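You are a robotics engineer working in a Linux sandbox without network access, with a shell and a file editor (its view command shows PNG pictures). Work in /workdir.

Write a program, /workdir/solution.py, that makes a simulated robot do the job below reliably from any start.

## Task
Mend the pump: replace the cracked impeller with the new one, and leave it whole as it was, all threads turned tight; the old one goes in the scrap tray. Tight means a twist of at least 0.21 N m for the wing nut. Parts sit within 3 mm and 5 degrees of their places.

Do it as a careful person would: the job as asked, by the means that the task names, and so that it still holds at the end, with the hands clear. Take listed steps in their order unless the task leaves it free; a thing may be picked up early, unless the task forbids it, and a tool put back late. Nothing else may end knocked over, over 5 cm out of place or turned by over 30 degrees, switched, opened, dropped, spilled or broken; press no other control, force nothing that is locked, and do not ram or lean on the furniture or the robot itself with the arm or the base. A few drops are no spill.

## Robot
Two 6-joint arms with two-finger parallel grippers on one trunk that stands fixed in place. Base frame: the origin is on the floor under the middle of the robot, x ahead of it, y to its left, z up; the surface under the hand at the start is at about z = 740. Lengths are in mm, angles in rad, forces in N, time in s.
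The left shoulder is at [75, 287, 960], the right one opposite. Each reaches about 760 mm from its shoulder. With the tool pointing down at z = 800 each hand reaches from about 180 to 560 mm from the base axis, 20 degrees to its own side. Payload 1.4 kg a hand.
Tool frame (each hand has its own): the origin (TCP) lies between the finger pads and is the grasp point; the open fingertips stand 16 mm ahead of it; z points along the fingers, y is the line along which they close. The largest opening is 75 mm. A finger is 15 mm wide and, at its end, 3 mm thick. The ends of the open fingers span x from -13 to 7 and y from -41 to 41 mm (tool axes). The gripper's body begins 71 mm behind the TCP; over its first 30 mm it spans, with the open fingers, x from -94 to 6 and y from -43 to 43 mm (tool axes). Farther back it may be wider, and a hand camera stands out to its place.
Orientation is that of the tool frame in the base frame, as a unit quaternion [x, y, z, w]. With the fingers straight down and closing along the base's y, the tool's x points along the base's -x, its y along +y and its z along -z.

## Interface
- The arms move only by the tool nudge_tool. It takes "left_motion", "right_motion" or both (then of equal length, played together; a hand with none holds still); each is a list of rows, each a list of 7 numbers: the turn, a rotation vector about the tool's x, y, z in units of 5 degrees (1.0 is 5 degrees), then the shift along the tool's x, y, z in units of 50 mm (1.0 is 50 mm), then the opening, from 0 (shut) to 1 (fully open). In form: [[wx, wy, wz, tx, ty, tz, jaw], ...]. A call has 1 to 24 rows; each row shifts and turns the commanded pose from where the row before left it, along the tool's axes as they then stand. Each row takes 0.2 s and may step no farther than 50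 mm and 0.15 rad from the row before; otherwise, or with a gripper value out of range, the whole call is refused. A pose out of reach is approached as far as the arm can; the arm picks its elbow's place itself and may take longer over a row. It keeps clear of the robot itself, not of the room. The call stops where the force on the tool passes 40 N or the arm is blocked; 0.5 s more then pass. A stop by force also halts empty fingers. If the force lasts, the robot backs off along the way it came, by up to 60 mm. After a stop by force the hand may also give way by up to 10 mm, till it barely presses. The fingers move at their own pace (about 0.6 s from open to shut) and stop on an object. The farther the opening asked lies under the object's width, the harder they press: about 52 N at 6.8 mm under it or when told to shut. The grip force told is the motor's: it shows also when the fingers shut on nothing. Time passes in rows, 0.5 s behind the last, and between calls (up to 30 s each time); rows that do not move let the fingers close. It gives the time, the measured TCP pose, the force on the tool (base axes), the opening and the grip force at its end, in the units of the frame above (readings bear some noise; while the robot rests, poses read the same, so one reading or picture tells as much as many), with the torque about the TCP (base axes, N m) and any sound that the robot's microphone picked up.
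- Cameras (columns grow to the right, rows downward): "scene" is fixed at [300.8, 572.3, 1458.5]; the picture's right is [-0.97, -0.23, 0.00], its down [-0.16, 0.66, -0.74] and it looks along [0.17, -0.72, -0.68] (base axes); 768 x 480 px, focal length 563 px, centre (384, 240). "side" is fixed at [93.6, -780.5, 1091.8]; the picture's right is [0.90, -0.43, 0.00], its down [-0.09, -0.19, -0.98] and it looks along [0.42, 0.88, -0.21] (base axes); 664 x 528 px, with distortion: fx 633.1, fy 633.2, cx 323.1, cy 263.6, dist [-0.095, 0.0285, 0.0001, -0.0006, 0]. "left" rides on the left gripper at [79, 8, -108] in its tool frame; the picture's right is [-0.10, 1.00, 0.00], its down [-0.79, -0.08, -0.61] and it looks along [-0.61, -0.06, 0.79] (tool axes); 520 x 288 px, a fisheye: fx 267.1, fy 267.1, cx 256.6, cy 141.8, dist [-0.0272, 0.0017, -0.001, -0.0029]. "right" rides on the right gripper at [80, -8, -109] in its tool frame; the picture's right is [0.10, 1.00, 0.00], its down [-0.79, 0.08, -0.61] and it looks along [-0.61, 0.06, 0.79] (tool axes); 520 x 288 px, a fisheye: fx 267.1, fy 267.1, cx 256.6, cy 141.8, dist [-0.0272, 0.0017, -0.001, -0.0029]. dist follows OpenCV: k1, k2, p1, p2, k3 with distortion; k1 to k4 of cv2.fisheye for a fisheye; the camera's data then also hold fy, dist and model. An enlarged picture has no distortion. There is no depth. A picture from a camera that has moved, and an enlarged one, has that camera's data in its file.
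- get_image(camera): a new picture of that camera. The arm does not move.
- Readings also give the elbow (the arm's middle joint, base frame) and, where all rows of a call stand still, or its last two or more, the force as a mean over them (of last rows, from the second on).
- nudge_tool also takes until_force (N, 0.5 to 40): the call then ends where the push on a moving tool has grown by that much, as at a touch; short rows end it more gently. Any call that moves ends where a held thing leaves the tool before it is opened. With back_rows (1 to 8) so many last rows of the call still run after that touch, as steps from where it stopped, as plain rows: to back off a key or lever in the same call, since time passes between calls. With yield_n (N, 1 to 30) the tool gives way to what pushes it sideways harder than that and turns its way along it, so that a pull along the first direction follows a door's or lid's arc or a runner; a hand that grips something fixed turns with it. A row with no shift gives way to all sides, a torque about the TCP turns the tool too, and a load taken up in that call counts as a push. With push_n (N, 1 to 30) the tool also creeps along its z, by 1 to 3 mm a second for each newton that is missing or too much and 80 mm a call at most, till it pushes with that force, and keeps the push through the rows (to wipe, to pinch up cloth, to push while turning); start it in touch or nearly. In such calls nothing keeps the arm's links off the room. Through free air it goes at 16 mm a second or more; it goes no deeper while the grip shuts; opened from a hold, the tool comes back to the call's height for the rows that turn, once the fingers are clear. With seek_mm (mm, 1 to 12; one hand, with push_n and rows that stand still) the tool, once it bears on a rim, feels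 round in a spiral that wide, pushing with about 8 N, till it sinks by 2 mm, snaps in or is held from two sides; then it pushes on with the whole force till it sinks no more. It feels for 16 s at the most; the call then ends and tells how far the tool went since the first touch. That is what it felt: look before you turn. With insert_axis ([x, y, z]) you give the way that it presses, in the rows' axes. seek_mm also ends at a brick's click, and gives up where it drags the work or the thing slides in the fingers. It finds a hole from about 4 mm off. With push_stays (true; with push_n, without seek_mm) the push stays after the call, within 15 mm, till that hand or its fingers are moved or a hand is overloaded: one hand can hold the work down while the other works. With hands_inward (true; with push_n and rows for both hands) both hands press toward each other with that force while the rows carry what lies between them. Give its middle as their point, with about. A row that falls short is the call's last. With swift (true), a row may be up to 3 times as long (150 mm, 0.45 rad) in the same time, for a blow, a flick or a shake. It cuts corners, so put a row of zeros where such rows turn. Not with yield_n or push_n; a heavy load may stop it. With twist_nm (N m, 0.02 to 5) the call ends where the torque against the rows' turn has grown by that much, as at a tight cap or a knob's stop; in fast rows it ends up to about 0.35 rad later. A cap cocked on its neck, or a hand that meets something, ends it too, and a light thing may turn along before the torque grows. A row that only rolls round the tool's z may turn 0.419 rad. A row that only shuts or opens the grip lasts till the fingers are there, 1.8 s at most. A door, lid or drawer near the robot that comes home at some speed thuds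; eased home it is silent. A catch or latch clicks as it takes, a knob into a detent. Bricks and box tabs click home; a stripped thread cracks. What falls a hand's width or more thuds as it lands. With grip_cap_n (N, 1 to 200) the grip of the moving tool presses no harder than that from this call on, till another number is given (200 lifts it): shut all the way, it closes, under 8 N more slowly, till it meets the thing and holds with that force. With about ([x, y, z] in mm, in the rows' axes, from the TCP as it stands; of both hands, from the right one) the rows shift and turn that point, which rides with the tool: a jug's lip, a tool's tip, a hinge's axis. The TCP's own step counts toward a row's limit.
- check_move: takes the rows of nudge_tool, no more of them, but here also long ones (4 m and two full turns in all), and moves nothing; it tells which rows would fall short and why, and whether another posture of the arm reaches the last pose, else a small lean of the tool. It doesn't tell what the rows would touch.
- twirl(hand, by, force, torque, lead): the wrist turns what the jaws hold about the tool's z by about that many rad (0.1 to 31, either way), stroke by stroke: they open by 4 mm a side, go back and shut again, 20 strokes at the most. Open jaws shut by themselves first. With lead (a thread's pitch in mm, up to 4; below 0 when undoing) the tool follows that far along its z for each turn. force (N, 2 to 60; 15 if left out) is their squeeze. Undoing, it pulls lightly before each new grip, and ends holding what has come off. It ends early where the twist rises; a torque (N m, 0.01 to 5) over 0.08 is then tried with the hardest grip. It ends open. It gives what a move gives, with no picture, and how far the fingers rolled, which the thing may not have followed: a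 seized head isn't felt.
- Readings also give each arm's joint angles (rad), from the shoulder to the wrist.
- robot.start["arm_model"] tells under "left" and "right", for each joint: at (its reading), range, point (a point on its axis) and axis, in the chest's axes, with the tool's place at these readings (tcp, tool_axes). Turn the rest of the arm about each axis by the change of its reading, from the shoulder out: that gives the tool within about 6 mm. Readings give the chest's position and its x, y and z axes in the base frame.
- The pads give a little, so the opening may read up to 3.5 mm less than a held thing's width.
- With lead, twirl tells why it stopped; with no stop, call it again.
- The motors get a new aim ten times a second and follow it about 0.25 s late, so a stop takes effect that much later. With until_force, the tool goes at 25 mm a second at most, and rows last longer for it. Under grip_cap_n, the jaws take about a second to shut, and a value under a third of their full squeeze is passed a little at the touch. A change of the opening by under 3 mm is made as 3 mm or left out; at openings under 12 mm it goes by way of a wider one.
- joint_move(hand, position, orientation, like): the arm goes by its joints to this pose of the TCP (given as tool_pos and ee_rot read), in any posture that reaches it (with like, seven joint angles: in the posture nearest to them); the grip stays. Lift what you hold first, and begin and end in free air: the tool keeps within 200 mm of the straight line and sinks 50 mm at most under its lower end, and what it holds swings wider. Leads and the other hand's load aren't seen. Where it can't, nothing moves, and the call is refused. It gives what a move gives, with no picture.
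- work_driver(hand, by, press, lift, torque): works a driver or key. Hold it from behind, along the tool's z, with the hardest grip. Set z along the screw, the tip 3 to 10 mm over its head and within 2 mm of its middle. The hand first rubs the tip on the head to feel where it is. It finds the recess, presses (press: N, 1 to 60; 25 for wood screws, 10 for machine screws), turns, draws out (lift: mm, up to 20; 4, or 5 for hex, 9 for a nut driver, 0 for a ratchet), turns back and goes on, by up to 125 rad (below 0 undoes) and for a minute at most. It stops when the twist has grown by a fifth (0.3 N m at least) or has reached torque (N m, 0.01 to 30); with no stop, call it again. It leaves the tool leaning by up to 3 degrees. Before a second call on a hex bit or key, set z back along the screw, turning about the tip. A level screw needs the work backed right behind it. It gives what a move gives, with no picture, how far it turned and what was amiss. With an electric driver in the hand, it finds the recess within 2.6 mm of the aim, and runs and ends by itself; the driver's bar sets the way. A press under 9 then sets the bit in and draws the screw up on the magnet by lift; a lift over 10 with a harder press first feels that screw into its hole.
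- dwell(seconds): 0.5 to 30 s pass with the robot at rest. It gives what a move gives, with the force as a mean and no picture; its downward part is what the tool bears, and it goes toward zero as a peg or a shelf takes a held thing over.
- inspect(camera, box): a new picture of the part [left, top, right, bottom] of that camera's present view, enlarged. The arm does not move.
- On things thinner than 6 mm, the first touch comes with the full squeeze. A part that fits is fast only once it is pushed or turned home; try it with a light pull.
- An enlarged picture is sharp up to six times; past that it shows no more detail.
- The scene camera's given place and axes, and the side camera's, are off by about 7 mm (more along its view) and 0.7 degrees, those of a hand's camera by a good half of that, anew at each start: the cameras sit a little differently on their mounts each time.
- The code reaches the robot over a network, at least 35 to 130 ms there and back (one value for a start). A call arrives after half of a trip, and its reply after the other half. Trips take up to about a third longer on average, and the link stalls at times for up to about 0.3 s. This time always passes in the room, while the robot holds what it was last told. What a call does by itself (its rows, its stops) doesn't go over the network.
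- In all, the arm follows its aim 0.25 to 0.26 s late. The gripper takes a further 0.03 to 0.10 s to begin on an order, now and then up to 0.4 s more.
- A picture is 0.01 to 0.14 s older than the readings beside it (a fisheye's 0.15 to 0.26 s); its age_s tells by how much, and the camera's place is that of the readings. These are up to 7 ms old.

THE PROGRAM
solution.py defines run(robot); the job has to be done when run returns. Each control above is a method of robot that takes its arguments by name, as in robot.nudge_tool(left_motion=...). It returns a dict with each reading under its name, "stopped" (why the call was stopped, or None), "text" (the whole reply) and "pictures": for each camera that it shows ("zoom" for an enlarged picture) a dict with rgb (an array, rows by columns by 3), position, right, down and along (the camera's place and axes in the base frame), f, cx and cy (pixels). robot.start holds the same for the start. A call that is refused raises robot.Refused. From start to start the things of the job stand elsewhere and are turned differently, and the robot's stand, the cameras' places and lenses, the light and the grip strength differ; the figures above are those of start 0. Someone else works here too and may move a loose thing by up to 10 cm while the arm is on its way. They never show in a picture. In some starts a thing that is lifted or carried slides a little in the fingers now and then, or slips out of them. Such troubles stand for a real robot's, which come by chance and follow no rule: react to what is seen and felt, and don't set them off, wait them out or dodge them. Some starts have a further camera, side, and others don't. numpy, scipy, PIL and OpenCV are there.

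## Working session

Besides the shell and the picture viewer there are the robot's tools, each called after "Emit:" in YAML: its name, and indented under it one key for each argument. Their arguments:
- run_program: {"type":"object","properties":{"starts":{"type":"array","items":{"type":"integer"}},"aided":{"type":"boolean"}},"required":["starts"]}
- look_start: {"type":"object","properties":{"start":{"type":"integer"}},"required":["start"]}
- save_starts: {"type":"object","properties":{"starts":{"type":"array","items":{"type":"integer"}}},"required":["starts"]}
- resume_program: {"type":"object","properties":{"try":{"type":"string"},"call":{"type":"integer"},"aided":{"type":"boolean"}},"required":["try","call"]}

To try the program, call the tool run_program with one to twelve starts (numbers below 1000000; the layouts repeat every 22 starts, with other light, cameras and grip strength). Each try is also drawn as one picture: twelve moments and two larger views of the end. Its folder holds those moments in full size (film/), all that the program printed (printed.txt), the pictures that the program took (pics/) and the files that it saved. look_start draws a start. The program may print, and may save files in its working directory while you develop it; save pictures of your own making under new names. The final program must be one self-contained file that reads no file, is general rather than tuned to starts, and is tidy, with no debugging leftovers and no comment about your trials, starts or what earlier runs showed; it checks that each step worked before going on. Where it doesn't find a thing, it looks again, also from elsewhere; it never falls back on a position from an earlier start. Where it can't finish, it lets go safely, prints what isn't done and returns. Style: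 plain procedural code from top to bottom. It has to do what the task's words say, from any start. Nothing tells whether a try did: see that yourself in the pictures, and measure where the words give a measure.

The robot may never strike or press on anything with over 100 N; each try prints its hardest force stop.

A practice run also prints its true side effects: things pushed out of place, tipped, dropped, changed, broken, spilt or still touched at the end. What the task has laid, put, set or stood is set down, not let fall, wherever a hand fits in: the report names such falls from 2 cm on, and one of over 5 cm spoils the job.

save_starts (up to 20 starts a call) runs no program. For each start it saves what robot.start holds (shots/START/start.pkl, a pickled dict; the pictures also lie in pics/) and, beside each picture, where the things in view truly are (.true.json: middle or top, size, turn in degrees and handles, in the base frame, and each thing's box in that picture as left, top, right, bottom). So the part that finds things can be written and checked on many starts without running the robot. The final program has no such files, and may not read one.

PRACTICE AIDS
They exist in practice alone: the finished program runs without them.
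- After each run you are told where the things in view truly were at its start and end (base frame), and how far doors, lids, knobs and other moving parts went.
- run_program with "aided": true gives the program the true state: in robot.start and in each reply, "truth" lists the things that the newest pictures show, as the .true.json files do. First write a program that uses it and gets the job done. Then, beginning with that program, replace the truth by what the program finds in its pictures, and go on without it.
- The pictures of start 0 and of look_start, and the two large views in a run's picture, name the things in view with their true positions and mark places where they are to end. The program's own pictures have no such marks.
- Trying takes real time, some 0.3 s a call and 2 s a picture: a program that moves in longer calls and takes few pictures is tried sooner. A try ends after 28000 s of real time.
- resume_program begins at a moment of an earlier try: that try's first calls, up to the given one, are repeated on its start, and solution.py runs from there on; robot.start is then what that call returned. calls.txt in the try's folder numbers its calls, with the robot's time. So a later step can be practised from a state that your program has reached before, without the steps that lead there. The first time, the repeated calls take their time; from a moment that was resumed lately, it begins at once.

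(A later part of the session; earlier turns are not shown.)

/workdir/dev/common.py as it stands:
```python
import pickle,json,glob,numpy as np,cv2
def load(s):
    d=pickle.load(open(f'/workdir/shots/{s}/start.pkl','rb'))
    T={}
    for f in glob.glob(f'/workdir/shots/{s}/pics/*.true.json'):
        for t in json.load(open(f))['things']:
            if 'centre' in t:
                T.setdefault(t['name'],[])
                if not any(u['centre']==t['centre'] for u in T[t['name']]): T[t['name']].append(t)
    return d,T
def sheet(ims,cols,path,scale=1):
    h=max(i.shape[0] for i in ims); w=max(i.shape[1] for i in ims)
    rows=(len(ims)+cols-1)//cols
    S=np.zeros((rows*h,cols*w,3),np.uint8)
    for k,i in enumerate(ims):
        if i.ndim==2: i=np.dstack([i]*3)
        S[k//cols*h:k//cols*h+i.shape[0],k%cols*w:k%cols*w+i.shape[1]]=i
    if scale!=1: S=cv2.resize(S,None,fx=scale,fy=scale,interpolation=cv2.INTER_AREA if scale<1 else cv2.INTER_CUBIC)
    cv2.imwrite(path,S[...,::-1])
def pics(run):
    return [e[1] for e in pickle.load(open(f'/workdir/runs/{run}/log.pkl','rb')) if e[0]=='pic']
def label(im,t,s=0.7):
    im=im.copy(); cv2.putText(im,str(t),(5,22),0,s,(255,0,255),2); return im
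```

```bash
cd /workdir; cat src/g_handle.py src/h_find.py
```

```text
# ---------------------------------------------------------------- handling

GENTLE = 6  # N: a squeeze that leaves the bore of a rubber part round enough for its shaft


def grip_point(name):
    return np.array([0, 0, PARTS[name]['grip_at']])


def from_below(grasp):
    """Whether the fingers come at a part from under its foot."""
    return tilt_of(grasp) < 45


def pinch(hand, name):
    """Shut the fingers on a part and check that it is between them."""
    narrow, wide = PARTS[name]['rim_gaps' if from_below(inv(tool_pose(hand)) @ PLACE[name]) else 'gaps']
    jaws(hand, 0, 1, grip_cap_n=200)
    if not narrow < ARM[hand]['gap'] < wide:
        jaws(hand, 0, 4)
    if not narrow < ARM[hand]['gap'] < wide:
        raise Trouble('the fingers did not close on the %s' % name)


def hold(hand, name):
    """Note that a pinched part now goes with the hand."""
    grasp = inv(tool_pose(hand)) @ PLACE.pop(name)
    if not from_below(grasp):
        grasp[1, 3] -= apply(grasp, grip_point(name))[1]
    ARM[hand].update(holds=name, grasp=grasp, squash=0.0, load=PARTS[name]['weight'])


def let_go(hand):
    """Ease off, open the fingers and lift the hand clear of the part."""
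    arm = ARM[hand]
    arm['load'] = 0.0
    play(hand, [aim_for(hand, arm['q'])] * 3)
    jaws(hand, opening_for(release(hand)), 1)
    move(hand, at(z=40) @ tool_pose(hand), stride=12)


def close_in(hand, goal):
    """Go the last bit of the way, and correct till the tool is there."""
    for _ in range(5):
        move(hand, goal, stride=4)
        if abs(offset(goal, tool_pose(hand))[:3]).max() < 1.7:
            break


def reach_for(hand, name, grip):
    """Bring the open fingers round a part, with looks at it from ever closer by."""
    make_way(hand)
    travel(hand, at(z=55) @ PLACE[name] @ grip, opening_for(name))
    for height in (24, 10):
        if not (spot(hand, name) if standing(name) or seated(name) else spot(hand, name, (3, 3, 3, 0.05, 0.05, 0.08))):
            raise Trouble('the %s is not where it was' % name)
        move(hand, at(z=height) @ PLACE[name] @ grip, stride=8)
    close_in(hand, PLACE[name] @ grip)


def carry_to(hand, pose, stride=25.0):
    move(hand, pose @ inv(ARM[hand]['grasp']), stride=stride)


def bear_to(hand, poses, press=0.0):
    """Lead the held part through poses at which it may be in touch with something."""
    return follow(hand, [pose @ inv(ARM[hand]['grasp']) for pose in poses], press=press)


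def height_of(hand):
    return held_pose(hand)[2, 3]


def set_down(hand, pose):
    """Lower the held part till it stands at pose, and let go of it."""
    carry_to(hand, at(z=14) @ pose, 10)
    bear_to(hand, line(held_pose(hand), at(z=-7) @ pose, 4))
    if height_of(hand) > pose[2, 3] + 4:
        bear_to(hand, [at(z=-2) @ pose], 3)
    if height_of(hand) > pose[2, 3] + 5:
        raise Trouble('something is in the way of the %s' % ARM[hand]['holds'])
    let_go(hand)


def touch_down(hand):
    """Lower the held part till it rests on whatever is below it."""
    pose = held_pose(hand)
    while height_of(hand) < pose[2, 3] + 6 and pose[2, 3] > MAT - 20:
        pose = at(z=-5) @ pose
        bear_to(hand, [pose])


def push_on(hand, seat, most):
    """Push the held part down as far as it goes, with a slight wiggle and no more force than it takes."""
    part = PARTS[ARM[hand]['holds']]
    force = 2
    while force <= most:
        before = height_of(hand)
        below = raised(seat, before - 4)
        wiggle = [at(np.cos(a), np.sin(a)) @ below @ at(yaw=part['wiggle'] * np.sin(a)) for a in np.arange(6) * np.pi / 3]
        if bear_to(hand, (wiggle if before > part['meets'] - 4 and force < 12 else []) + [below], force):
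            return
        went = before - height_of(hand)
        if went < 3 and height_of(hand) < seat[2, 3] - 0.15 * force:
            most = min(most, force + 4 * (force < 26))
        force += 4 if went < 3 else -2 if went > 10 and force > 2 else 0
    bear_to(hand, [raised(seat, height_of(hand) + 0.25 * most - 2)] * 2, 1)


def miss_of(hand, meeting):
    """How far the held part is off its shaft or studs, seen from above. While it rests on them its height is known."""
    foot, eye = held_pose(hand)[:3, 3], (tool_pose(hand) @ ARM[hand]['mount'])[:3, 3]
    if abs(foot[2] - meeting[2, 3]) < 2.5:
        foot = foot + (foot - eye) * np.clip(meeting[2, 3] - foot[2], -1, 1.5) / (foot[2] - eye[2])
    return foot[:2] - meeting[:2, 3]


def enter(hand, seat):
    """Put the held part on its shaft or studs: touch down, see how far off it is, and touch down nearer."""
    arm, name = ARM[hand], ARM[hand]['holds']
    part = PARTS[name]
    meeting, rubber = raised(seat, part['meets']), len(part['squashes']) > 0
    travel(hand, at(z=28) @ meeting @ inv(arm['grasp']))
    if rubber:
        jaws(hand, 0, 5, grip_cap_n=GENTLE)
    if not examine(hand):
        raise Trouble('the %s does not sit in the fingers as it should' % name)
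    carry_to(hand, at(z=18) @ meeting, 5)
    shift = np.zeros(2)
    for aside in [(0, 0)] * 5 + [*ring(1.5, 0, count=6)[:, :2]] + [(0, 0)] * 3:
        carry_to(hand, at(z=9) @ meeting, 5)
        bear_to(hand, [at(*(shift + aside), z) @ meeting for z in np.linspace(7, -7, 7)])
        if not examine(hand):
            raise Trouble('the %s does not sit in the fingers as it should' % name)
        miss = miss_of(hand, meeting) - aside
        if np.linalg.norm(miss) < 2.2 or height_of(hand) < meeting[2, 3] - 4:
            push_on(hand, at(*aside) @ seat, 6)
            if rubber and height_of(hand) < meeting[2, 3] - 3:
                jaws(hand, 0, 3, grip_cap_n=200)
                push_on(hand, at(*aside) @ seat, part['push'])
            if height_of(hand) < meeting[2, 3] - 5:
                return
        shift -= 0.8 * miss
    raise Trouble('the %s does not go on' % name)


def pull_off(hand):
    """Draw the held part straight up off its shaft or studs, with no more force than it takes. Tells whether it came."""
    part = PARTS[ARM[hand]['holds']]
    seat = at(*part['seat'][:3, 3], yaw_of(held_pose(hand)))
    force = 2
    while height_of(hand) < part['meets'] + 2 + 0.3 * force:
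        before = height_of(hand)
        if force > part['pull'] or bear_to(hand, [raised(seat, before + rise) for rise in (3, 6)], -force):
            bear_to(hand, [raised(seat, height_of(hand) - 0.25 * force)] * 2)
            return False
        went = height_of(hand) - before
        force += 3 if went < 3 else -2 if went > 8 and force > 2 else 0
    return True


# ---------------------------------------------------------------- finding

CELL = 3.0
GRID = np.mgrid[-450:451:CELL, -450:451:CELL].transpose(1, 2, 0)
AROUND = ((0, 0), (-110, 0), (110, 0), (0, 210), (0, -210), (-110, 210), (-110, -210), (110, 210), (110, -210))


def ground(places):
    """The height of what a thing would rest on at these places: the mat, the pump's base plate or the tray's floor."""
    heights = np.where((abs(places) < (65, 85)).all(-1), PLATE, MAT)
    if 'tray' in PLACE:
        inside = (abs((places - PLACE['tray'][:2, 3]) @ PLACE['tray'][:2, :2]) < (48, 58)).all(-1)
        heights = np.where(inside, MAT + 4, heights)
    return heights


def hull_of(cells):
    filled = np.uint8(cells)
    if cells.any():
        cv2.fillConvexPoly(filled, cv2.convexHull(cv2.findNonZero(filled)), 1)
    return filled > 0


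def plan_view(picture, others):
    """Cell by cell, where a picture shows the bare mat, and where it shows something unknown on the board."""
    heights = ground(GRID) if others else np.full(GRID.shape[:2], MAT)
    points = np.dstack([GRID, heights + 0.5])
    eye = picture['pose'][:3, 3]
    pixels, shown = in_view(picture, apply(inv(picture['pose']), points))
    shown &= np.linalg.norm(points - eye, axis=2) < 2.2 * (eye[2] - MAT)
    shown[shown] = ~hidden([*others, *picture['hand']], eye, points[shown])
    smooth = shown & (cv2.remap(contrast(picture), pixels.astype(np.float32), None, cv2.INTER_LINEAR) < 0.3)
    plain = ndimage.binary_erosion(smooth & (heights == MAT) & (abs(warmth(picture, pixels)) < 0.6))
    patches, _ = ndimage.label(plain)
    bare = plain & (patches == np.bincount(patches[plain], 1 / (100 ** 2 + (GRID[plain] ** 2).sum(1)), 1).argmax())
    clear = bare | ndimage.binary_erosion(smooth & (heights > MAT), iterations=2)
    steps = ndimage.morphological_gradient(heights, 3) > 0
    board = ndimage.binary_erosion(shown & hull_of(bare | (heights > MAT)), iterations=2)
    return bare, board & ~ndimage.binary_dilation(clear) & ~steps


def islands(picture, part, others):
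    """The places where a picture shows something about as large as a part on the mat, the clearest first."""
    unknown = plan_view(picture, others)[1].astype(np.float32)
    inner, outer = (cv2.GaussianBlur(unknown, (0, 0), width * part['radius'] / CELL) for width in (0.5, 1.2))
    excess = inner - 0.8 * outer
    peaks = (excess == cv2.dilate(excess, np.ones((9, 9)))) & (excess > 0.1)
    eye = picture['pose'][:3, 3]
    return (GRID[peaks] + (eye[:2] - GRID[peaks]) * 0.35 * part['height'] / (eye[2] - MAT))[np.argsort(-excess[peaks])][:4]


def recognise(picture, part, poses, slack, others, doubt=1):
    """The best fit of a part within about slack of one of the poses, however turned, and the share of its edges found."""
    rough, fine = np.diag([slack, slack, 2, 0.01, 0.01, 0.17]), np.diag([3, 3, 1, 0.005, 0.005, 0.05]) * doubt
    starts = [hunt(picture, part['solids'], bump(pose, np.radians([0, 0, 0, 0, 0, yaw])), rough, others)
              for pose in poses for yaw in range(0, part['symmetry'], 30)]
    fits = [fit([picture], part['solids'], start, fine, others, (6, 4, 3, 3)) for start in starts]
    return max(fits, key=lambda found: found[1])[:2]


def clues(picture, part, others, last):
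    """Points near which a picture shows edges that nothing known accounts for: the clearest and those
    near the last place first. A part that was last over the pump may also lie on its top."""
    eye, points = picture['pose'][:3, 3], np.dstack([GRID, ground(GRID) + 1])
    pixels, shown = in_view(picture, apply(inv(picture['pose']), points))
    shown[shown] = ~hidden(picture['hand'], eye, points[shown], -3)
    weights = 1.0 * (shown & ndimage.binary_erosion(hull_of(JOB['bare']), iterations=3))
    weights[shown] = np.where(hidden(others, eye, points[shown]), 0.4, weights[shown])
    strange = np.float32(np.clip((contrast(picture) - 0.15) / 0.25, 0, 1) * ~known_edges(picture, others).any(0))
    strange = cv2.remap(cv2.GaussianBlur(strange, (0, 0), 1.5), pixels.astype(np.float32), None, cv2.INTER_LINEAR)
    heat = cv2.GaussianBlur(strange * weights, (0, 0), 0.5 * part['radius'] / CELL)
    peaks = (heat == ndimage.maximum_filter(heat, int(1.4 * part['radius'] / CELL))) & (heat > 0.03)
    found, depth = [], 0.3 * part['radius']
    for foot, clearness in zip(points[peaks], heat[peaks]):
        sight = np.linspace(foot, eye, 80, endpoint=False)
        point = sight[np.argmin(hidden(others, eye, sight, -depth) | (sight[:, 2] < foot[2] + depth))]
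        found.append((clearness / (1 + ((point[:2] - last) ** 2).sum() / 130 ** 2), point))
    on_top = [np.r_[last, SEAT + 20]] if np.hypot(*last) < 70 else []
    return [point for _, point in sorted(found, key=lambda clue: -clue[0])[:6]] + on_top


def merit_of(picture, solids, pose, others, spacing):
    """Grows with the edges of solids at pose that a picture bears out, and falls with those that it doesn't."""
    _, pixels, normals = model_edges(picture, solids, pose, [*others, *picture['hand']], spacing)
    if len(pixels) < 12:
        return 0.0
    distances, weights = nearest_edges(picture, pixels, normals, 3)
    return (weights * (abs(distances) < 1.2) - 0.3) @ balance(normals)


def can_rest(part, pose, slack=0):
    """Whether a part can come to rest so tilted."""
    return tilt_of(pose) < part['topples'] + slack or 'rim_gaps' in part and overturned(pose)


def recognise_anyhow(picture, part, point, others):
    """The merits and poses of fits of a part that stands, leans or lies near a point."""
    camera, radius, middle = picture['pose'], part['radius'], at(z=part['height'] / 2)
    solids, sight = placed(part['solids'], inv(middle)), camera[:3, 3] - point
    scale = 28 * np.linalg.norm(sight) / radius / picture['f']
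    small = sketch(picture, others, scale)
    steps = radius * np.mgrid[-1:1.01:0.08, -1:1.01:0.08].reshape(2, -1).T @ np.c_[camera[:3, :2].T, np.zeros((2, 3))]
    rotations = [(at(yaw=yaw) @ side)[:3, :3] for side in (np.eye(4), OVER) for yaw in range(0, part['symmetry'], 10)]
    rotations += list(Rotation.random(14 * part['symmetry'], random_state=0).as_matrix())
    corners, starts = edge_points(solids, 1), []
    for rotation in [rotation for rotation in rotations if can_rest(part, rotation)]:
        sunk = max(ground(point[:2]) - point[2] - (corners @ rotation[2]).min(), 0)
        pose = frame(rotation, point + sight * sunk / sight[2])
        edges = model_edges(small, solids, pose, picture['hand'], 4)
        if len(edges[0]) > 12:
            marks = (scores(small, edges, point, steps) - 0.1) @ balance(edges[2])
            starts.append((marks.max(), bump(pose, steps[marks.argmax()])))
    spread, fits = np.kron(np.eye(2), camera[:3, :3]) * [0.06 * radius, 0.06 * radius, 10, 0.12, 0.12, 0.12], []
    for _, pose in sorted(starts, key=lambda start: -start[0])[:30]:
        pose = fit([small], solids, hunt(small, solids, pose, spread, others, 300), spread, others, (3, 3, 2))[0]
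        pose = fit([picture], solids, pose, spread, others)[0]
        fits.append((merit_of(picture, solids, pose, others, 2 / scale), pose @ inv(middle)))
    return fits


def lookout(hand, place):
    """A picture from where the hand's camera sees a place on the mat well clear of the fingers."""
    ahead = at(*shoulder(hand), 965, heading_to(hand, at(*place)))
    distance = np.linalg.norm(place - shoulder(hand))
    out = np.clip(distance - 110, 230, 410)
    make_way(hand)
    travel(hand, ahead @ at(out) @ pointing(0, np.clip(np.degrees(np.arctan2(distance - out + 100, 300)) - 19, -10, 30)), 75)
    return snap(hand)


def anchor(pose):
    """Move the pump's frame to where the pump was seen."""
    shift = at(*pose[:2, 3], 0, wrap(yaw_of(pose), 180))
    JOB['stand'] = JOB['stand'] @ shift
    JOB['bare'] = np.zeros(GRID.shape[:2], bool)
    for name in PLACE:
        if not on_pump(name):
            PLACE[name] = inv(shift) @ PLACE[name]


def find_pump(hand):
    """Look for the pump till the hand has its bearings from it."""
    pump = dict(solids=placed(pump_shapes(), at(z=-MAT)), radius=95, height=100, symmetry=180)
    for place in AROUND:
        picture = lookout(hand, np.array(place))
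        fits = [recognise(picture, pump, [at(*island, MAT)], 26, [], 6) for island in [(0, 0), *islands(picture, pump, [])]]
        pose, share = max(fits, key=lambda found: found[1])
        if share > 0.38:
            moved = np.linalg.norm(offset(pose, at(z=MAT))[[0, 1, 5]] * [1, 1, 100]) > 8
            if 'bare' not in JOB or ARM[hand]['sightings'] and moved:
                before = JOB['stand']
                anchor(pose)
                pose = inv(JOB['stand']) @ before @ pose
            pose = at(*pose[:3, 3]) @ at(yaw=wrap(yaw_of(pose), 180))
            if bearings([aim_picture(picture), zoom(hand, apply(pose, [0, 0, 55]), 110)], 8, pose @ at(z=-MAT)):
                return
    raise Trouble('the pump is nowhere to be seen')


def grounded(picture, name, pose):
    """A fitted pose, made upright if it all but is, and slid along the line of sight on to the ground if that is near."""
    pose = at(*pose[:3, 3], yaw_of(pose)) if tilt_of(pose) < 4 else pose
    points = apply(pose, edge_points(PARTS[name]['solids'], 1))
    sight = picture['pose'][:3, 3] - pose[:3, 3]
    over = points[:, 2].min() - ground(points[points[:, 2] < points[:, 2].min() + 1, :2].mean(0))
    return at(*(-sight * over / sight[2])) @ pose if abs(over) < 7 else pose


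def plausible(picture, name, pose):
    """Whether a part at pose would rest on something and be clear of all else, and the picture shows its colour there."""
    part, others = PARTS[name], all_but(name)
    middles = apply(pose, [body['middle'] for body in part['solids'] if body['filled']])
    pixels, shown = in_view(picture, apply(inv(picture['pose']), middles))
    shown &= ~hidden([*others, *picture['hand']], picture['pose'][:3, 3], middles)
    apart = all(np.linalg.norm(offset(pose, there)[:3]) > 0.9 * min(part['radius'], PARTS[other]['radius'])
                for other, there in PLACE.items() if other not in (name, 'tray'))
    points = apply(pose, edge_points(part['solids'], 3))
    least = -6 if overturned(pose) else -np.inf
    rests = least < clearance(points, others) < 11 and points[:, 2].min() > MAT - 11
    coldest, warmest = part['warmth']
    return apart and rests and shown.mean() > 0.4 and coldest < np.median(warmth(picture, pixels[shown])) < warmest


def scan(hand, place, names):
    """Look over the mat round a place: note where it is bare, and where those of the named parts are that are missing."""
    picture = lookout(hand, place)
    bearings([picture], 4)
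    for name in names:
        part = PARTS[name]
        for island in [] if name in PLACE else islands(picture, part, all_but(name)):
            close = zoom(hand, [*island, MAT + part['height'] / 2], 1.4 * part['radius'] + 20)
            pose, share = recognise(close, part, [at(*island, ground(island))], 0.25 * part['radius'] + 2, all_but(name))
            if share > part.get('sure', SURE) and plausible(close, name, pose):
                PLACE[name] = grounded(close, name, pose)
                break
    JOB['bare'] |= plan_view(picture, all_but())[0]
    return picture


def comb(picture, name, last):
    """Search all that a hand's picture shows for a loose part, however it lies, and note its place if it is there."""
    part, others, best = PARTS[name], all_but(name), 6.5
    for point in clues(picture, part, others, last):
        close = zoom(picture['of'], point, 1.9 * part['radius'] + 14)
        for merit, pose in recognise_anyhow(close, part, point, others):
            if merit > best and can_rest(part, pose, 3) and plausible(close, name, pose):
                best, PLACE[name] = merit, grounded(close, name, pose)
        if best > 13:
            break


def find_on_pump(hand, name):
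    """Tells whether a part is on its shaft or studs, and notes how it sits there."""
    part = PARTS[name]
    poses = [at(z=rise) @ part['seat'] for rise in part['stops']]
    pose, share = recognise(look(hand, name, poses[len(poses) // 2]), part, poses, 1.5, all_but(name))
    if share > SURE:
        PLACE[name] = pose
    return share > SURE


def find(name):
    """Look for a part from ever more places round where it was last seen."""
    last = PLACE.pop(name, np.eye(4))[:2, 3]
    for step in AROUND:
        place = np.clip(last + step, (-130, -330), (130, 330))
        hand = nearest_hand(place)
        picture = scan(hand, place, ['tray'])
        if name != 'tray':
            comb(picture, name, last)
            if on_pump(name) or name not in PLACE and np.hypot(*place) < 100:
                find_on_pump(hand, name)
        if name in PLACE:
            return
    raise Trouble('the %s is nowhere to be seen' % name)


def survey():
    """Take bearings with both hands, map the mat and find the new impeller and the tray."""
    for hand in HANDS:
        find_pump(hand)
        for x, y in ((0, 0), (0, 200), (-130, 280)):
            scan(hand, np.array([x, SIDE[hand] * y]), ['tray', 'new impeller'])
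    for name in ('tray', 'new impeller'):
        if name not in PLACE:
            find(name)
```

```bash
cd /workdir; cat src/i_job.py
```

```text
# ---------------------------------------------------------------- moving parts about


def stance(hand):
    """The held part's pose on the mat with the tool heading along x: upright, or as nearly so as the hand can lean.
    A part that is held from below stays upside down."""
    grip = inv(ARM[hand]['grasp'])
    pose = OVER if from_below(ARM[hand]['grasp']) else np.eye(4)
    pose = at(yaw=-yaw_of(pose @ grip)) @ pose
    along = (pose @ grip)[:3, 2]
    lean = np.arctan2(along[0], -along[2])
    pose = frame(turn([0, lean - np.clip(lean, -0.63, 0.7), 0])) @ pose
    return at(z=MAT - apply(pose, edge_points(PARTS[ARM[hand]['holds']]['solids'], 1))[:, 2].min()) @ pose


def free_places(hand):
    """Poses in which the held part would stand wholly on the bare mat: the near, roomy and handy ones first."""
    stood, free = stance(hand), ndimage.distance_transform_edt(JOB['bare']) * CELL
    for other, pose in PLACE.items():
        free = np.minimum(free, np.linalg.norm(GRID - pose[:2, 3], axis=2) - PARTS[other]['radius'] - 15)
    below = np.insert(GRID[::2, ::2].reshape(-1, 2), 2, MAT - 1, axis=1)
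    footprint = below[hidden(placed(PARTS[ARM[hand]['holds']]['solids'], stood), np.array([0, 0, 5000]), below, -3)]
    here, found = held_pose(hand)[:2, 3], []
    for place, swing in product(GRID[::5, ::5][free[::5, ::5] > 15], (0, 60, -60, 120, -120)):
        pose = at(*place, 0, heading_to(hand, at(*place)) + swing)
        margin = ndimage.map_coordinates(free, (apply(pose, footprint)[:, :2] - GRID[0, 0]).T / CELL, order=0).min()
        if margin > 3:
            way = np.linalg.norm(place - here) + 0.5 * np.linalg.norm(place - shoulder(hand))
            found.append((way + 2 * abs(swing) - 8 * min(margin, 20), pose @ stood))
    return [pose for _, pose in sorted(found, key=lambda entry: entry[0])]


def parking(hand, helper=None):
    """A pose on the bare mat for the held part, within easy reach of the hand and of the helper, if any."""
    name, grip = ARM[hand]['holds'], inv(ARM[hand]['grasp'])
    obstacles = all_but(name)
    for helpers, wanted, pose in product(([helper], []) if helper else ([],), (0.15, 0.06, 0.0), free_places(hand)):
        tools = [(hand, pose @ grip)]
        tools += [(one, at(*pose[:2, 3], MAT) @ grip_on(name, heading_to(one, pose), 15)) for one in helpers]
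        if all(ease(one, tool, name, obstacles) > wanted for one, tool in tools):
            return pose
    raise Trouble('there is no free place for the %s' % name)


def park(hand, helper=None):
    """Set the held part down on the mat. One that is held aslant tips on to its foot as the fingers open."""
    name = ARM[hand]['holds']
    travel(hand, at(z=30) @ parking(hand, helper) @ inv(ARM[hand]['grasp']))
    examine(hand)
    pose = parking(hand, helper)
    if np.linalg.norm(offset(at(z=30) @ pose, held_pose(hand)) * [1, 1, 1, 50, 50, 50]) > 15:
        travel(hand, at(z=30) @ pose @ inv(ARM[hand]['grasp']))
    try:
        set_down(hand, pose)
    except Trouble:
        JOB['bare'] &= np.linalg.norm(GRID - pose[:2, 3], axis=2) > 10
        raise
    if not standing(name):
        PLACE[name] = at(*PLACE[name][:2, 3], MAT, yaw_of(PLACE[name]))
    if not spot(hand, name):
        raise Trouble('the %s does not stand where it was put' % name)


def pick_up(name, hand, grip):
    """Take a part, off its shaft or studs if it is on them. Gives the hand."""
    reach_for(hand, name, grip)
    engaged = on_pump(name) and tilt_of(PLACE[name]) < 12
    pinch(hand, name)
    hold(hand, name)
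    if engaged and not pull_off(hand):
        raise Trouble('the %s does not come off' % name)
    return hand


def hand_over(giver):
    """Hold out the cover that was taken from below, and take it by its boss with the other hand. Gives that hand."""
    name, taker = ARM[giver]['holds'], other_than(giver)
    ready, level = hand_over_poses(giver)
    travel(giver, ready)
    move(giver, level)
    ready, level = hand_over_poses(taker)
    travel(taker, ready, opening_for(name))
    PLACE[name] = held_pose(giver)
    grips = [grip_on(name, heading, 15) for heading in PARTS[name]['headings']]
    grip = min(grips, key=lambda grip: np.linalg.norm(offset(level, PLACE[name] @ grip)[3:]))
    for distance, doubt in ((55, 3), (30, 1), (14, 1)):
        move(taker, PLACE[name] @ at(z=distance) @ grip, stride=12)
        if not spot(taker, name, doubt * np.array([3, 3, 3, 0.03, 0.03, 0.03]), FAINT):
            raise Trouble('the %s does not sit in the fingers as it should' % name)
    close_in(taker, PLACE[name] @ grip)
    pinch(taker, name)
    hold(taker, name)
    ARM[giver].update(holds=None, load=0.0)
    withdraw(giver)
    withdraw(taker)
    return taker


def put_aside(name, helper=None):
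    """Take a part as it lies and stand it on the mat."""
    upside_down = overturned(PLACE[name])
    way = rim_way(name) if upside_down else best_way(name, [PLACE[name]]) or rescue_way(name)
    if way is None:
        raise Trouble('the %s is out of reach' % name)
    hand = pick_up(name, *way)
    park(hand_over(hand) if upside_down else hand, helper)


def fetch(name, targets):
    """Pick up a part so that it can be brought to one of the targets; where no hand can do both, by way of the mat."""
    for _ in range(3):
        way = best_way(name, targets)
        if way:
            return pick_up(name, *way)
        put_aside(name, nearest_hand(targets[0][:3, 3]))
    raise Trouble('the %s cannot be brought where it belongs' % name)


# ---------------------------------------------------------------- the wing nuts

PITCH = 1.0
TWIST = 0.35  # N m as the motors read it: well over what is asked, whatever their friction adds
SWING_GAP = 52  # an opening at which the turning fingers clear both the wings and the cover's boss
ON_STUD = (0.7, 0.7, 1.5, 0.01, 0.01, 0.08)


def at_nut(hand, name, angle):
    """The tool's pose on a nut at its present height, turned by angle from the arm's own heading."""
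    seat = PARTS[name]['seat']
    return raised(seat, PLACE[name][2, 3]) @ grip_on(name, heading_to(hand, seat) + angle, 13)


def angle_at(hand, name, pose):
    return wrap(yaw_of(pose) - heading_to(hand, PARTS[name]['seat']))


def come_to_nut(name):
    """Bring the open fingers round a nut on its stud. Gives the hand."""
    hand = nearest_hand(PARTS[name]['seat'][:3, 3])
    make_way(hand)
    travel(hand, at(z=45) @ at_nut(hand, name, 0), SWING_GAP)
    if not find_on_pump(hand, name):
        raise Trouble('the %s is not on its stud' % name)
    for height in (22, 8, 0):
        move(hand, at(z=height) @ at_nut(hand, name, 0), stride=8)
    return hand


def turn_to(hand, name, angle, press=0.0):
    """Turn the tool round a nut's stud, briskly if it has far to go."""
    start = angle_at(hand, name, tool_pose(hand))
    count = int(max(np.ceil(abs(angle - start) / 16), 2))
    follow(hand, [at_nut(hand, name, step) for step in np.linspace(start, angle, count + 1)[1:]], press=press, swift=count > 2)


def regrip(hand, name, way, behind=0):
    """Take a nut by its wing tips for a stroke (way 1 undoes it, -1 does it up); a grip from behind bears more twist."""
    jaws(hand, SWING_GAP, 1)
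    for again in range(3):
        angle = wrap(angle_at(hand, name, PLACE[name]) + way * 10, 180) - way * (10 + behind)
        if again and abs(angle - angle_at(hand, name, tool_pose(hand))) < 3:
            break
        turn_to(hand, name, angle)
        if np.linalg.norm(offset(at_nut(hand, name, angle), tool_pose(hand))[:2]) > 12:
            raise Trouble('a finger is caught on the %s' % name)
        if not spot(hand, name, ON_STUD) and not find_on_pump(hand, name):
            raise Trouble('the %s is not on its stud' % name)
    for _ in range(3):
        if np.linalg.norm(offset(at_nut(hand, name, angle), tool_pose(hand))[:3]) > 2.5:
            move(hand, at_nut(hand, name, angle), stride=4)
    pinch(hand, name)
    return angle


def stroke(hand, name, angle, end, press=0.0):
    """Turn the pinched nut from angle to end."""
    PLACE[name] = bump(PLACE[name], np.r_[0, 0, PITCH * (end - angle) / 360, 0, 0, np.radians(end - angle)])
    turn_to(hand, name, end, press)
    return end


def unscrew(name):
    """Undo a nut and lift it off. Gives the hand that holds it."""
    hand = come_to_nut(name)
    free_at = PARTS[name]['seat'][2, 3] + PARTS[name]['rests_at']
    for count in range(24):
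        angle = regrip(hand, name, 1, 0 if count else 6)
        if not count:
            angle = stroke(hand, name, angle, min(angle + 25, 90))
        elif PLACE[name][2, 3] > free_at - 0.4 or count > 14:
            angle = stroke(hand, name, angle, 0)
            hold(hand, name)
            before = held_pose(hand)
            if pull_off(hand):
                return hand
            PLACE[release(hand)] = before
        stroke(hand, name, angle, 90)
    raise Trouble('the %s does not come off' % name)


def tighten(hand, name, angle):
    """Turn the pinched nut on in small steps, feeling the twist. Tells whether it is tight before the stroke ends."""
    arm = ARM[hand]
    gap, twists = arm['gap'], [0.0, 0.0]
    while angle > -92 and np.mean(twists[-2:]) < TWIST and abs(arm['gap'] - gap) < 1.3 and twists[-1] > max(twists) - 0.15:
        angle = stroke(hand, name, angle, max(angle - (12 if max(twists[-2:]) < 0.12 else 3), -92))
        twists.append(arm['torque'][2] + np.cross(tool_pose(hand)[:3, 3] - PLACE[name][:3, 3], arm['force'])[2] / 1000)
    play(hand, [aim_for(hand, arm['q'])] * 2)
    return np.mean(twists[-2:]) >= TWIST


def do_up(name):
    """Run a nut down its stud and turn it tight."""
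    hand, seat, tight = come_to_nut(name), PARTS[name]['seat'][2, 3], False
    for _ in range(28):
        near = PLACE[name][2, 3] < seat + 1.1
        angle = regrip(hand, name, -1, 7 if near else 0)
        if near or PLACE[name][2, 3] < seat + 1.1:
            tight = tighten(hand, name, angle)
        else:
            stroke(hand, name, angle, -90, 3 if PLACE[name][2, 3] > seat + PARTS[name]['rests_at'] - 0.8 else 0)
        if tight:
            break
    jaws(hand, SWING_GAP, 1)
    turn_to(hand, name, 0)
    move(hand, at(z=25) @ tool_pose(hand), stride=12)
    if not (tight and find_on_pump(hand, name) and PLACE[name][2, 3] < seat + 2):
        raise Trouble('the %s is not tight on the cover' % name)


# ---------------------------------------------------------------- the job


def take_off(name):
    """Take a nut or the cover off the pump and stand it on the mat."""
    if name in NUTS and on_pump(name):
        park(unscrew(name))
    elif not standing(name):
        put_aside(name)


def in_tray(name):
    x, y, z = apply(inv(PLACE['tray']) @ PLACE[name], [0, 0, PARTS[name]['height'] / 2])
    return abs(x) < 32 and abs(y) < 42 and z < 38


def scrap(name):
    """Stand a part in the tray."""
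    if not in_tray(name):
        targets = [PLACE['tray'] @ at(z=4, yaw=yaw) for yaw in range(0, 360, 30)]
        hand = fetch(name, targets)
        target = best_target(hand, targets)
        turned = inv(PLACE['tray']) @ target
        travel(hand, at(z=60) @ target @ inv(ARM[hand]['grasp']))
        if not spot(hand, 'tray'):
            raise Trouble('the tray is not where it was')
        examine(hand)
        set_down(hand, PLACE['tray'] @ turned)
        if not (spot(hand, name) and spot(hand, 'tray') and in_tray(name)):
            raise Trouble('the %s is not in the tray' % name)


def is_on(name):
    """Whether a part is as far down on its shaft or studs as it goes without being turned."""
    lowest = PARTS[name]['seat'][2, 3] + PARTS[name]['rests_at']
    return on_pump(name) and PLACE[name][2, 3] < lowest + 2.4 and tilt_of(PLACE[name]) < 6


def put_on(name):
    """Put a part on its shaft or studs."""
    if not is_on(name):
        seat = PARTS[name]['seat']
        seats = [seat @ at(yaw=yaw) for yaw in range(0, 360, 20)] if name in NUTS else alike(name, seat)
        hand = fetch(name, seats)
        seat = best_target(hand, seats)
        enter(hand, seat)
        let_go(hand)
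        PLACE[name] = at(z=PARTS[name]['rests_at']) @ seat
        if not (spot(hand, name, (1, 1, 3, 0.02, 0.02, 0.05)) and is_on(name)):
            raise Trouble('the %s has not gone home' % name)


def screw_on(name):
    put_on(name)
    do_up(name)


def free_hands():
    """Set down or leave in place whatever is held, and take the open hands up."""
    for hand in sorted(HANDS, key=lambda hand: bool(ARM[hand]['holds'])):
        if tilt_of(tool_pose(hand)) < 125 and tool_pose(hand)[2, 3] > 930:
            withdraw(hand)
    for hand in HANDS:
        arm = ARM[hand]
        arm['trim'] = np.zeros(6)
        if arm['holds'] and not over_seat(arm['holds'], held_pose(hand), -4):
            try:
                park(hand)
            except Trouble as trouble:
                print('Mishap: %s.' % trouble)
                if arm['holds']:
                    touch_down(hand)
        if arm['holds']:
            let_go(hand)
        elif tool_pose(hand)[2, 3] < 900:
            play(hand, [aim_for(hand, arm['q'])] * 2)
            jaws(hand, max(arm['gap'], 45), 1)
            move(hand, at(z=40) @ tool_pose(hand), stride=12)


def attempt(step, name):
    """Do a step; after a mishap, free the hands, see how things stand and try again."""
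    for count in range(6):
        try:
            if count:
                free_hands()
                if count > 1:
                    survey()
                for sought in ['tray'] * (step is scrap) + [name]:
                    find(sought)
            return step(name)
        except (Trouble, JOB['robot'].Refused) as trouble:
            print('Mishap: %s.' % trouble)
    raise Trouble('too many mishaps with the %s' % name)


STEPS = [(take_off, 'left nut', 'take off the left nut'), (take_off, 'right nut', 'take off the right nut'),
         (take_off, 'cover', 'lift off the cover'), (scrap, 'old impeller', 'put the old impeller in the tray'),
         (put_on, 'new impeller', 'fit the new impeller'), (put_on, 'cover', 'put the cover back'),
         (screw_on, 'left nut', 'tighten the left nut'), (screw_on, 'right nut', 'tighten the right nut')]


def run(robot):
    set_up(robot)
    PLACE.clear()
    PLACE.update({name: PARTS[name]['seat'] for name in (*NUTS, 'cover', 'old impeller')})
    done = 0
    try:
        for hand in HANDS:
            calibrate(hand)
        survey()
        for step, name, _ in STEPS:
            attempt(step, name)
            done += 1
    except Exception as trouble:
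        print('Stopped: %s. Not done: %s.' % (trouble, ', '.join(words for _, _, words in STEPS[done:])))
    try:
        free_hands()
        for hand in HANDS:
            rest(hand)
    except (Trouble, robot.Refused) as trouble:
        print('The hands could not be taken back: %s.' % trouble)
```

```bash
cd /workdir; cp -r src bak/src_055; ls runs | tail -8; ls dev; cat dev/lg.sh; cat dev/p3.py dev/p4.py dev/p2.py; (cd dev; timeout 550 python3 mock.py 0 14 3 2>&1 | tail -20)
```

```text
054_start0
054_start1
054_start14
054_start15
054_start21
054_start3
054_start5
054_start9
common.py
common_x.py
drop.py
e1.py
e10.py
e11.py
e12.py
e13.py
e14.py
e2.py
e3.py
e4.py
e5.py
e6.py
e7.py
e8.py
e9.py
ed1.py
ed10.py
ed11.py
ed12.py
ed13.py
ed14.py
ed15.py
ed16.py
ed17.py
ed18.py
ed19.py
ed2.py
ed3.py
ed4.py
ed5.py
ed6.py
ed7.py
ed8.py
ed9.py
eq.py
f1.py
f2.py
f3.py
fl1.py
fl2.py
fl3.py
fl4.py
fl5.py
fl6.py
fl7.py
g1.py
g1fix.py
g2.py
g3.py
g4.py
geo0.py
h1.py
h2.py
h3.py
h4.py
h5.py
h6.py
h7.py
h8.py
h9.py
harness.py
k1.py
kin0.py
kv.py
lg.sh
lr.sh
m1.py
m2.py
m3.py
m4.py
mock.py
mounts.pkl
new_clues.py
new_find.py
o1.py
o2.py
o3.py
o4.py
o5.py
p0.py
p1.py
p2.py
p3.py
p4.py
q1.py
q2.py
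q3.py
q4.py
q5.py
q6.py
r1.py
r2.py
s1.py
shape.pkl
shapefit.py
strip.py
sub.py
t1.py
t10.py
t11.py
t12.py
t2.py
t3.py
t4.py
t5.py
t6.py
t7.py
t8.py
t9.py
v1.py
v2.py
v3.py
v4.py
v5.py
v6.py
v7.py
v8.py
v9.py
views.pkl
vis0.py
x_base.py
x_short.py
x_survey.py
#!/bin/bash
# lg.sh run [from-regex]
sed -n "/${2:-.}/,\$p" /workdir/runs/$1/log.txt | grep -v 'bearings True 2.5 0.[5-9]' | sed 's/  */ /g; s/|[0-9]*s//; s/\[ /[/g; s/\. / /g; s/\.\]/]/g' | cut -c1-${W:-170}
def give_back(rng):
    name = 'cover'; obstacles = all_but(name)
    for _ in range(3):
        ways = [(ease(h, PLACE[name] @ grip_on(name, hd, 15), name, obstacles), h, grip_on(name, hd, 15)) for h in HANDS for hd in (90, 270)]
        ways = [w for w in ways if w[0] > 0.02]
        if ways: break
        put_aside(name)
    _, giver, grip = ways[rng.integers(len(ways))]
    pick_up(name, giver, grip); taker = other_than(giver)
    ready, level = hand_over_poses(giver); travel(giver, ready); move(giver, level)
    ready, level = hand_over_poses(taker); travel(taker, ready, 45)
    PLACE[name] = held_pose(giver)
    grips = [OVER @ at(yaw=s) @ at(24, 0, -7) @ pointing(h, 20) @ at(0.7, 0, -16) for s in (0, 180) for h in (90, -90)]
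    grips = sorted(grips, key=lambda g: np.linalg.norm(offset(level, PLACE[name] @ g)[3:]))[:2]
    grip = max(grips, key=lambda g: (PLACE[name] @ g)[2, 3])
    for distance, doubt in ((55, 3), (30, 1), (14, 1)):
        move(taker, PLACE[name] @ at(z=-distance) @ grip, stride=12)
        if not spot(taker, name, doubt * np.array([3, 3, 3, 0.03, 0.03, 0.03]), FAINT): raise Trouble('staging: not seen')
    close_in(taker, PLACE[name] @ grip); pinch(taker, name); hold(taker, name)
    ARM[giver].update(holds=None, load=0.0); withdraw(giver); withdraw(taker)
    return taker
def drop_over(hand, rng):
    name, grip = 'cover', inv(ARM[hand]['grasp']); obstacles = all_but(name); pts = edge_points(COVER['solids'], 5)
    for _ in range(3000):
        a, r = rng.uniform(50, 310), rng.uniform(65, 170)
        x, y = r * np.cos(np.radians(a)), r * np.sin(np.radians(a))
        if x < -105: continue
        pose = at(x, y, rng.choice([810, 840, 890]), rng.uniform(0, 360)) @ OVER
        if clearance(apply(pose, pts), obstacles) > 8 and clearance(apply(at(z=30) @ pose, pts), obstacles) > 8 and ease(hand, pose @ grip, name, obstacles) > 0.05: break
    say('== trial', hand, desc(pose))
    travel(hand, pose @ inv(ARM[hand]['grasp'])); jaws(hand, 45, 4); release(hand); move(hand, at(z=40) @ tool_pose(hand))
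def trials(count, seed):
    rng = np.random.default_rng(seed)
    for i in range(count):
        try: drop_over(give_back(rng), rng)
        except Trouble as e: say('== staging trouble', e)
        checkpoint(f"d{DEV['n']}")
        first = [1]
        def step(name):
            if first and first.pop(): raise Trouble('staged slip')
            take_off(name)
        attempt(step, 'cover')
        say('== recovered', desc(PLACE['cover']), true_of('cover', PLACE['cover']))
def run(robot):
    robot = Spy(robot)
    try:
        set_up(robot)
        PLACE.update({name: PARTS[name]['seat'] for name in (*NUTS, 'cover', 'old impeller')})
        for h in HANDS: calibrate(h)
        survey()
        for s, n, _ in STEPS[:3]: attempt(s, n)
        trials(4, int(1000 * abs(robot.start['left_joint angles'][0] + robot.start['right_tool_pos'][0])))
    except Exception:
        import traceback; say(traceback.format_exc())
    finally: flush_snaps()
def run(robot):
    robot = restore(robot, '052_start219/cp_379.pkl')
    try:
        DEV['verbose'] = True
        take_off('cover'); checkpoint(DEV['n'])
    except Exception:
        import traceback; say(traceback.format_exc())
    finally: flush_snaps()
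0 [455. -50.] calls 479 t 856 cpu 11 room 0.14 bad None []
     | [-75. 120. | [-75. 120. | [ -90. -120. | [ -90. -120. | cover right/15.0 | [-105. -240. | [-105. -240. | old impeller right/15.0 | new impeller None None/None | new impeller left/15.0 | ('right',) [-120. 60. | ('right',) [-120. 60. | new impeller right/15.0 | cover right/15.0 | left nut left/15.0 | right nut right/15.0
14 [505. 100.] calls 460 t 818 cpu 8 room 0.05 bad None []
     | [-105. 75. | [-105. 75. | [-105. -60. | [-105. -60. | cover left/15.0 | [-105. -180. | [-105. -180. | old impeller right/35.0 | new impeller left/15.0 | cover left/25.0 | left nut left/15.0 | right nut left/25.0
3 [ 405. -100.] calls 458 t 821 cpu 9 room 0.11 bad None []
     | [-105. 60. | [-105. 60. | [ -45. -135. | [ -45. -135. | cover right/15.0 | [ -75. -240. | [ -75. -240. | old impeller right/15.0 | new impeller right/15.0 | cover right/15.0 | left nut left/15.0 | right nut right/15.0
```

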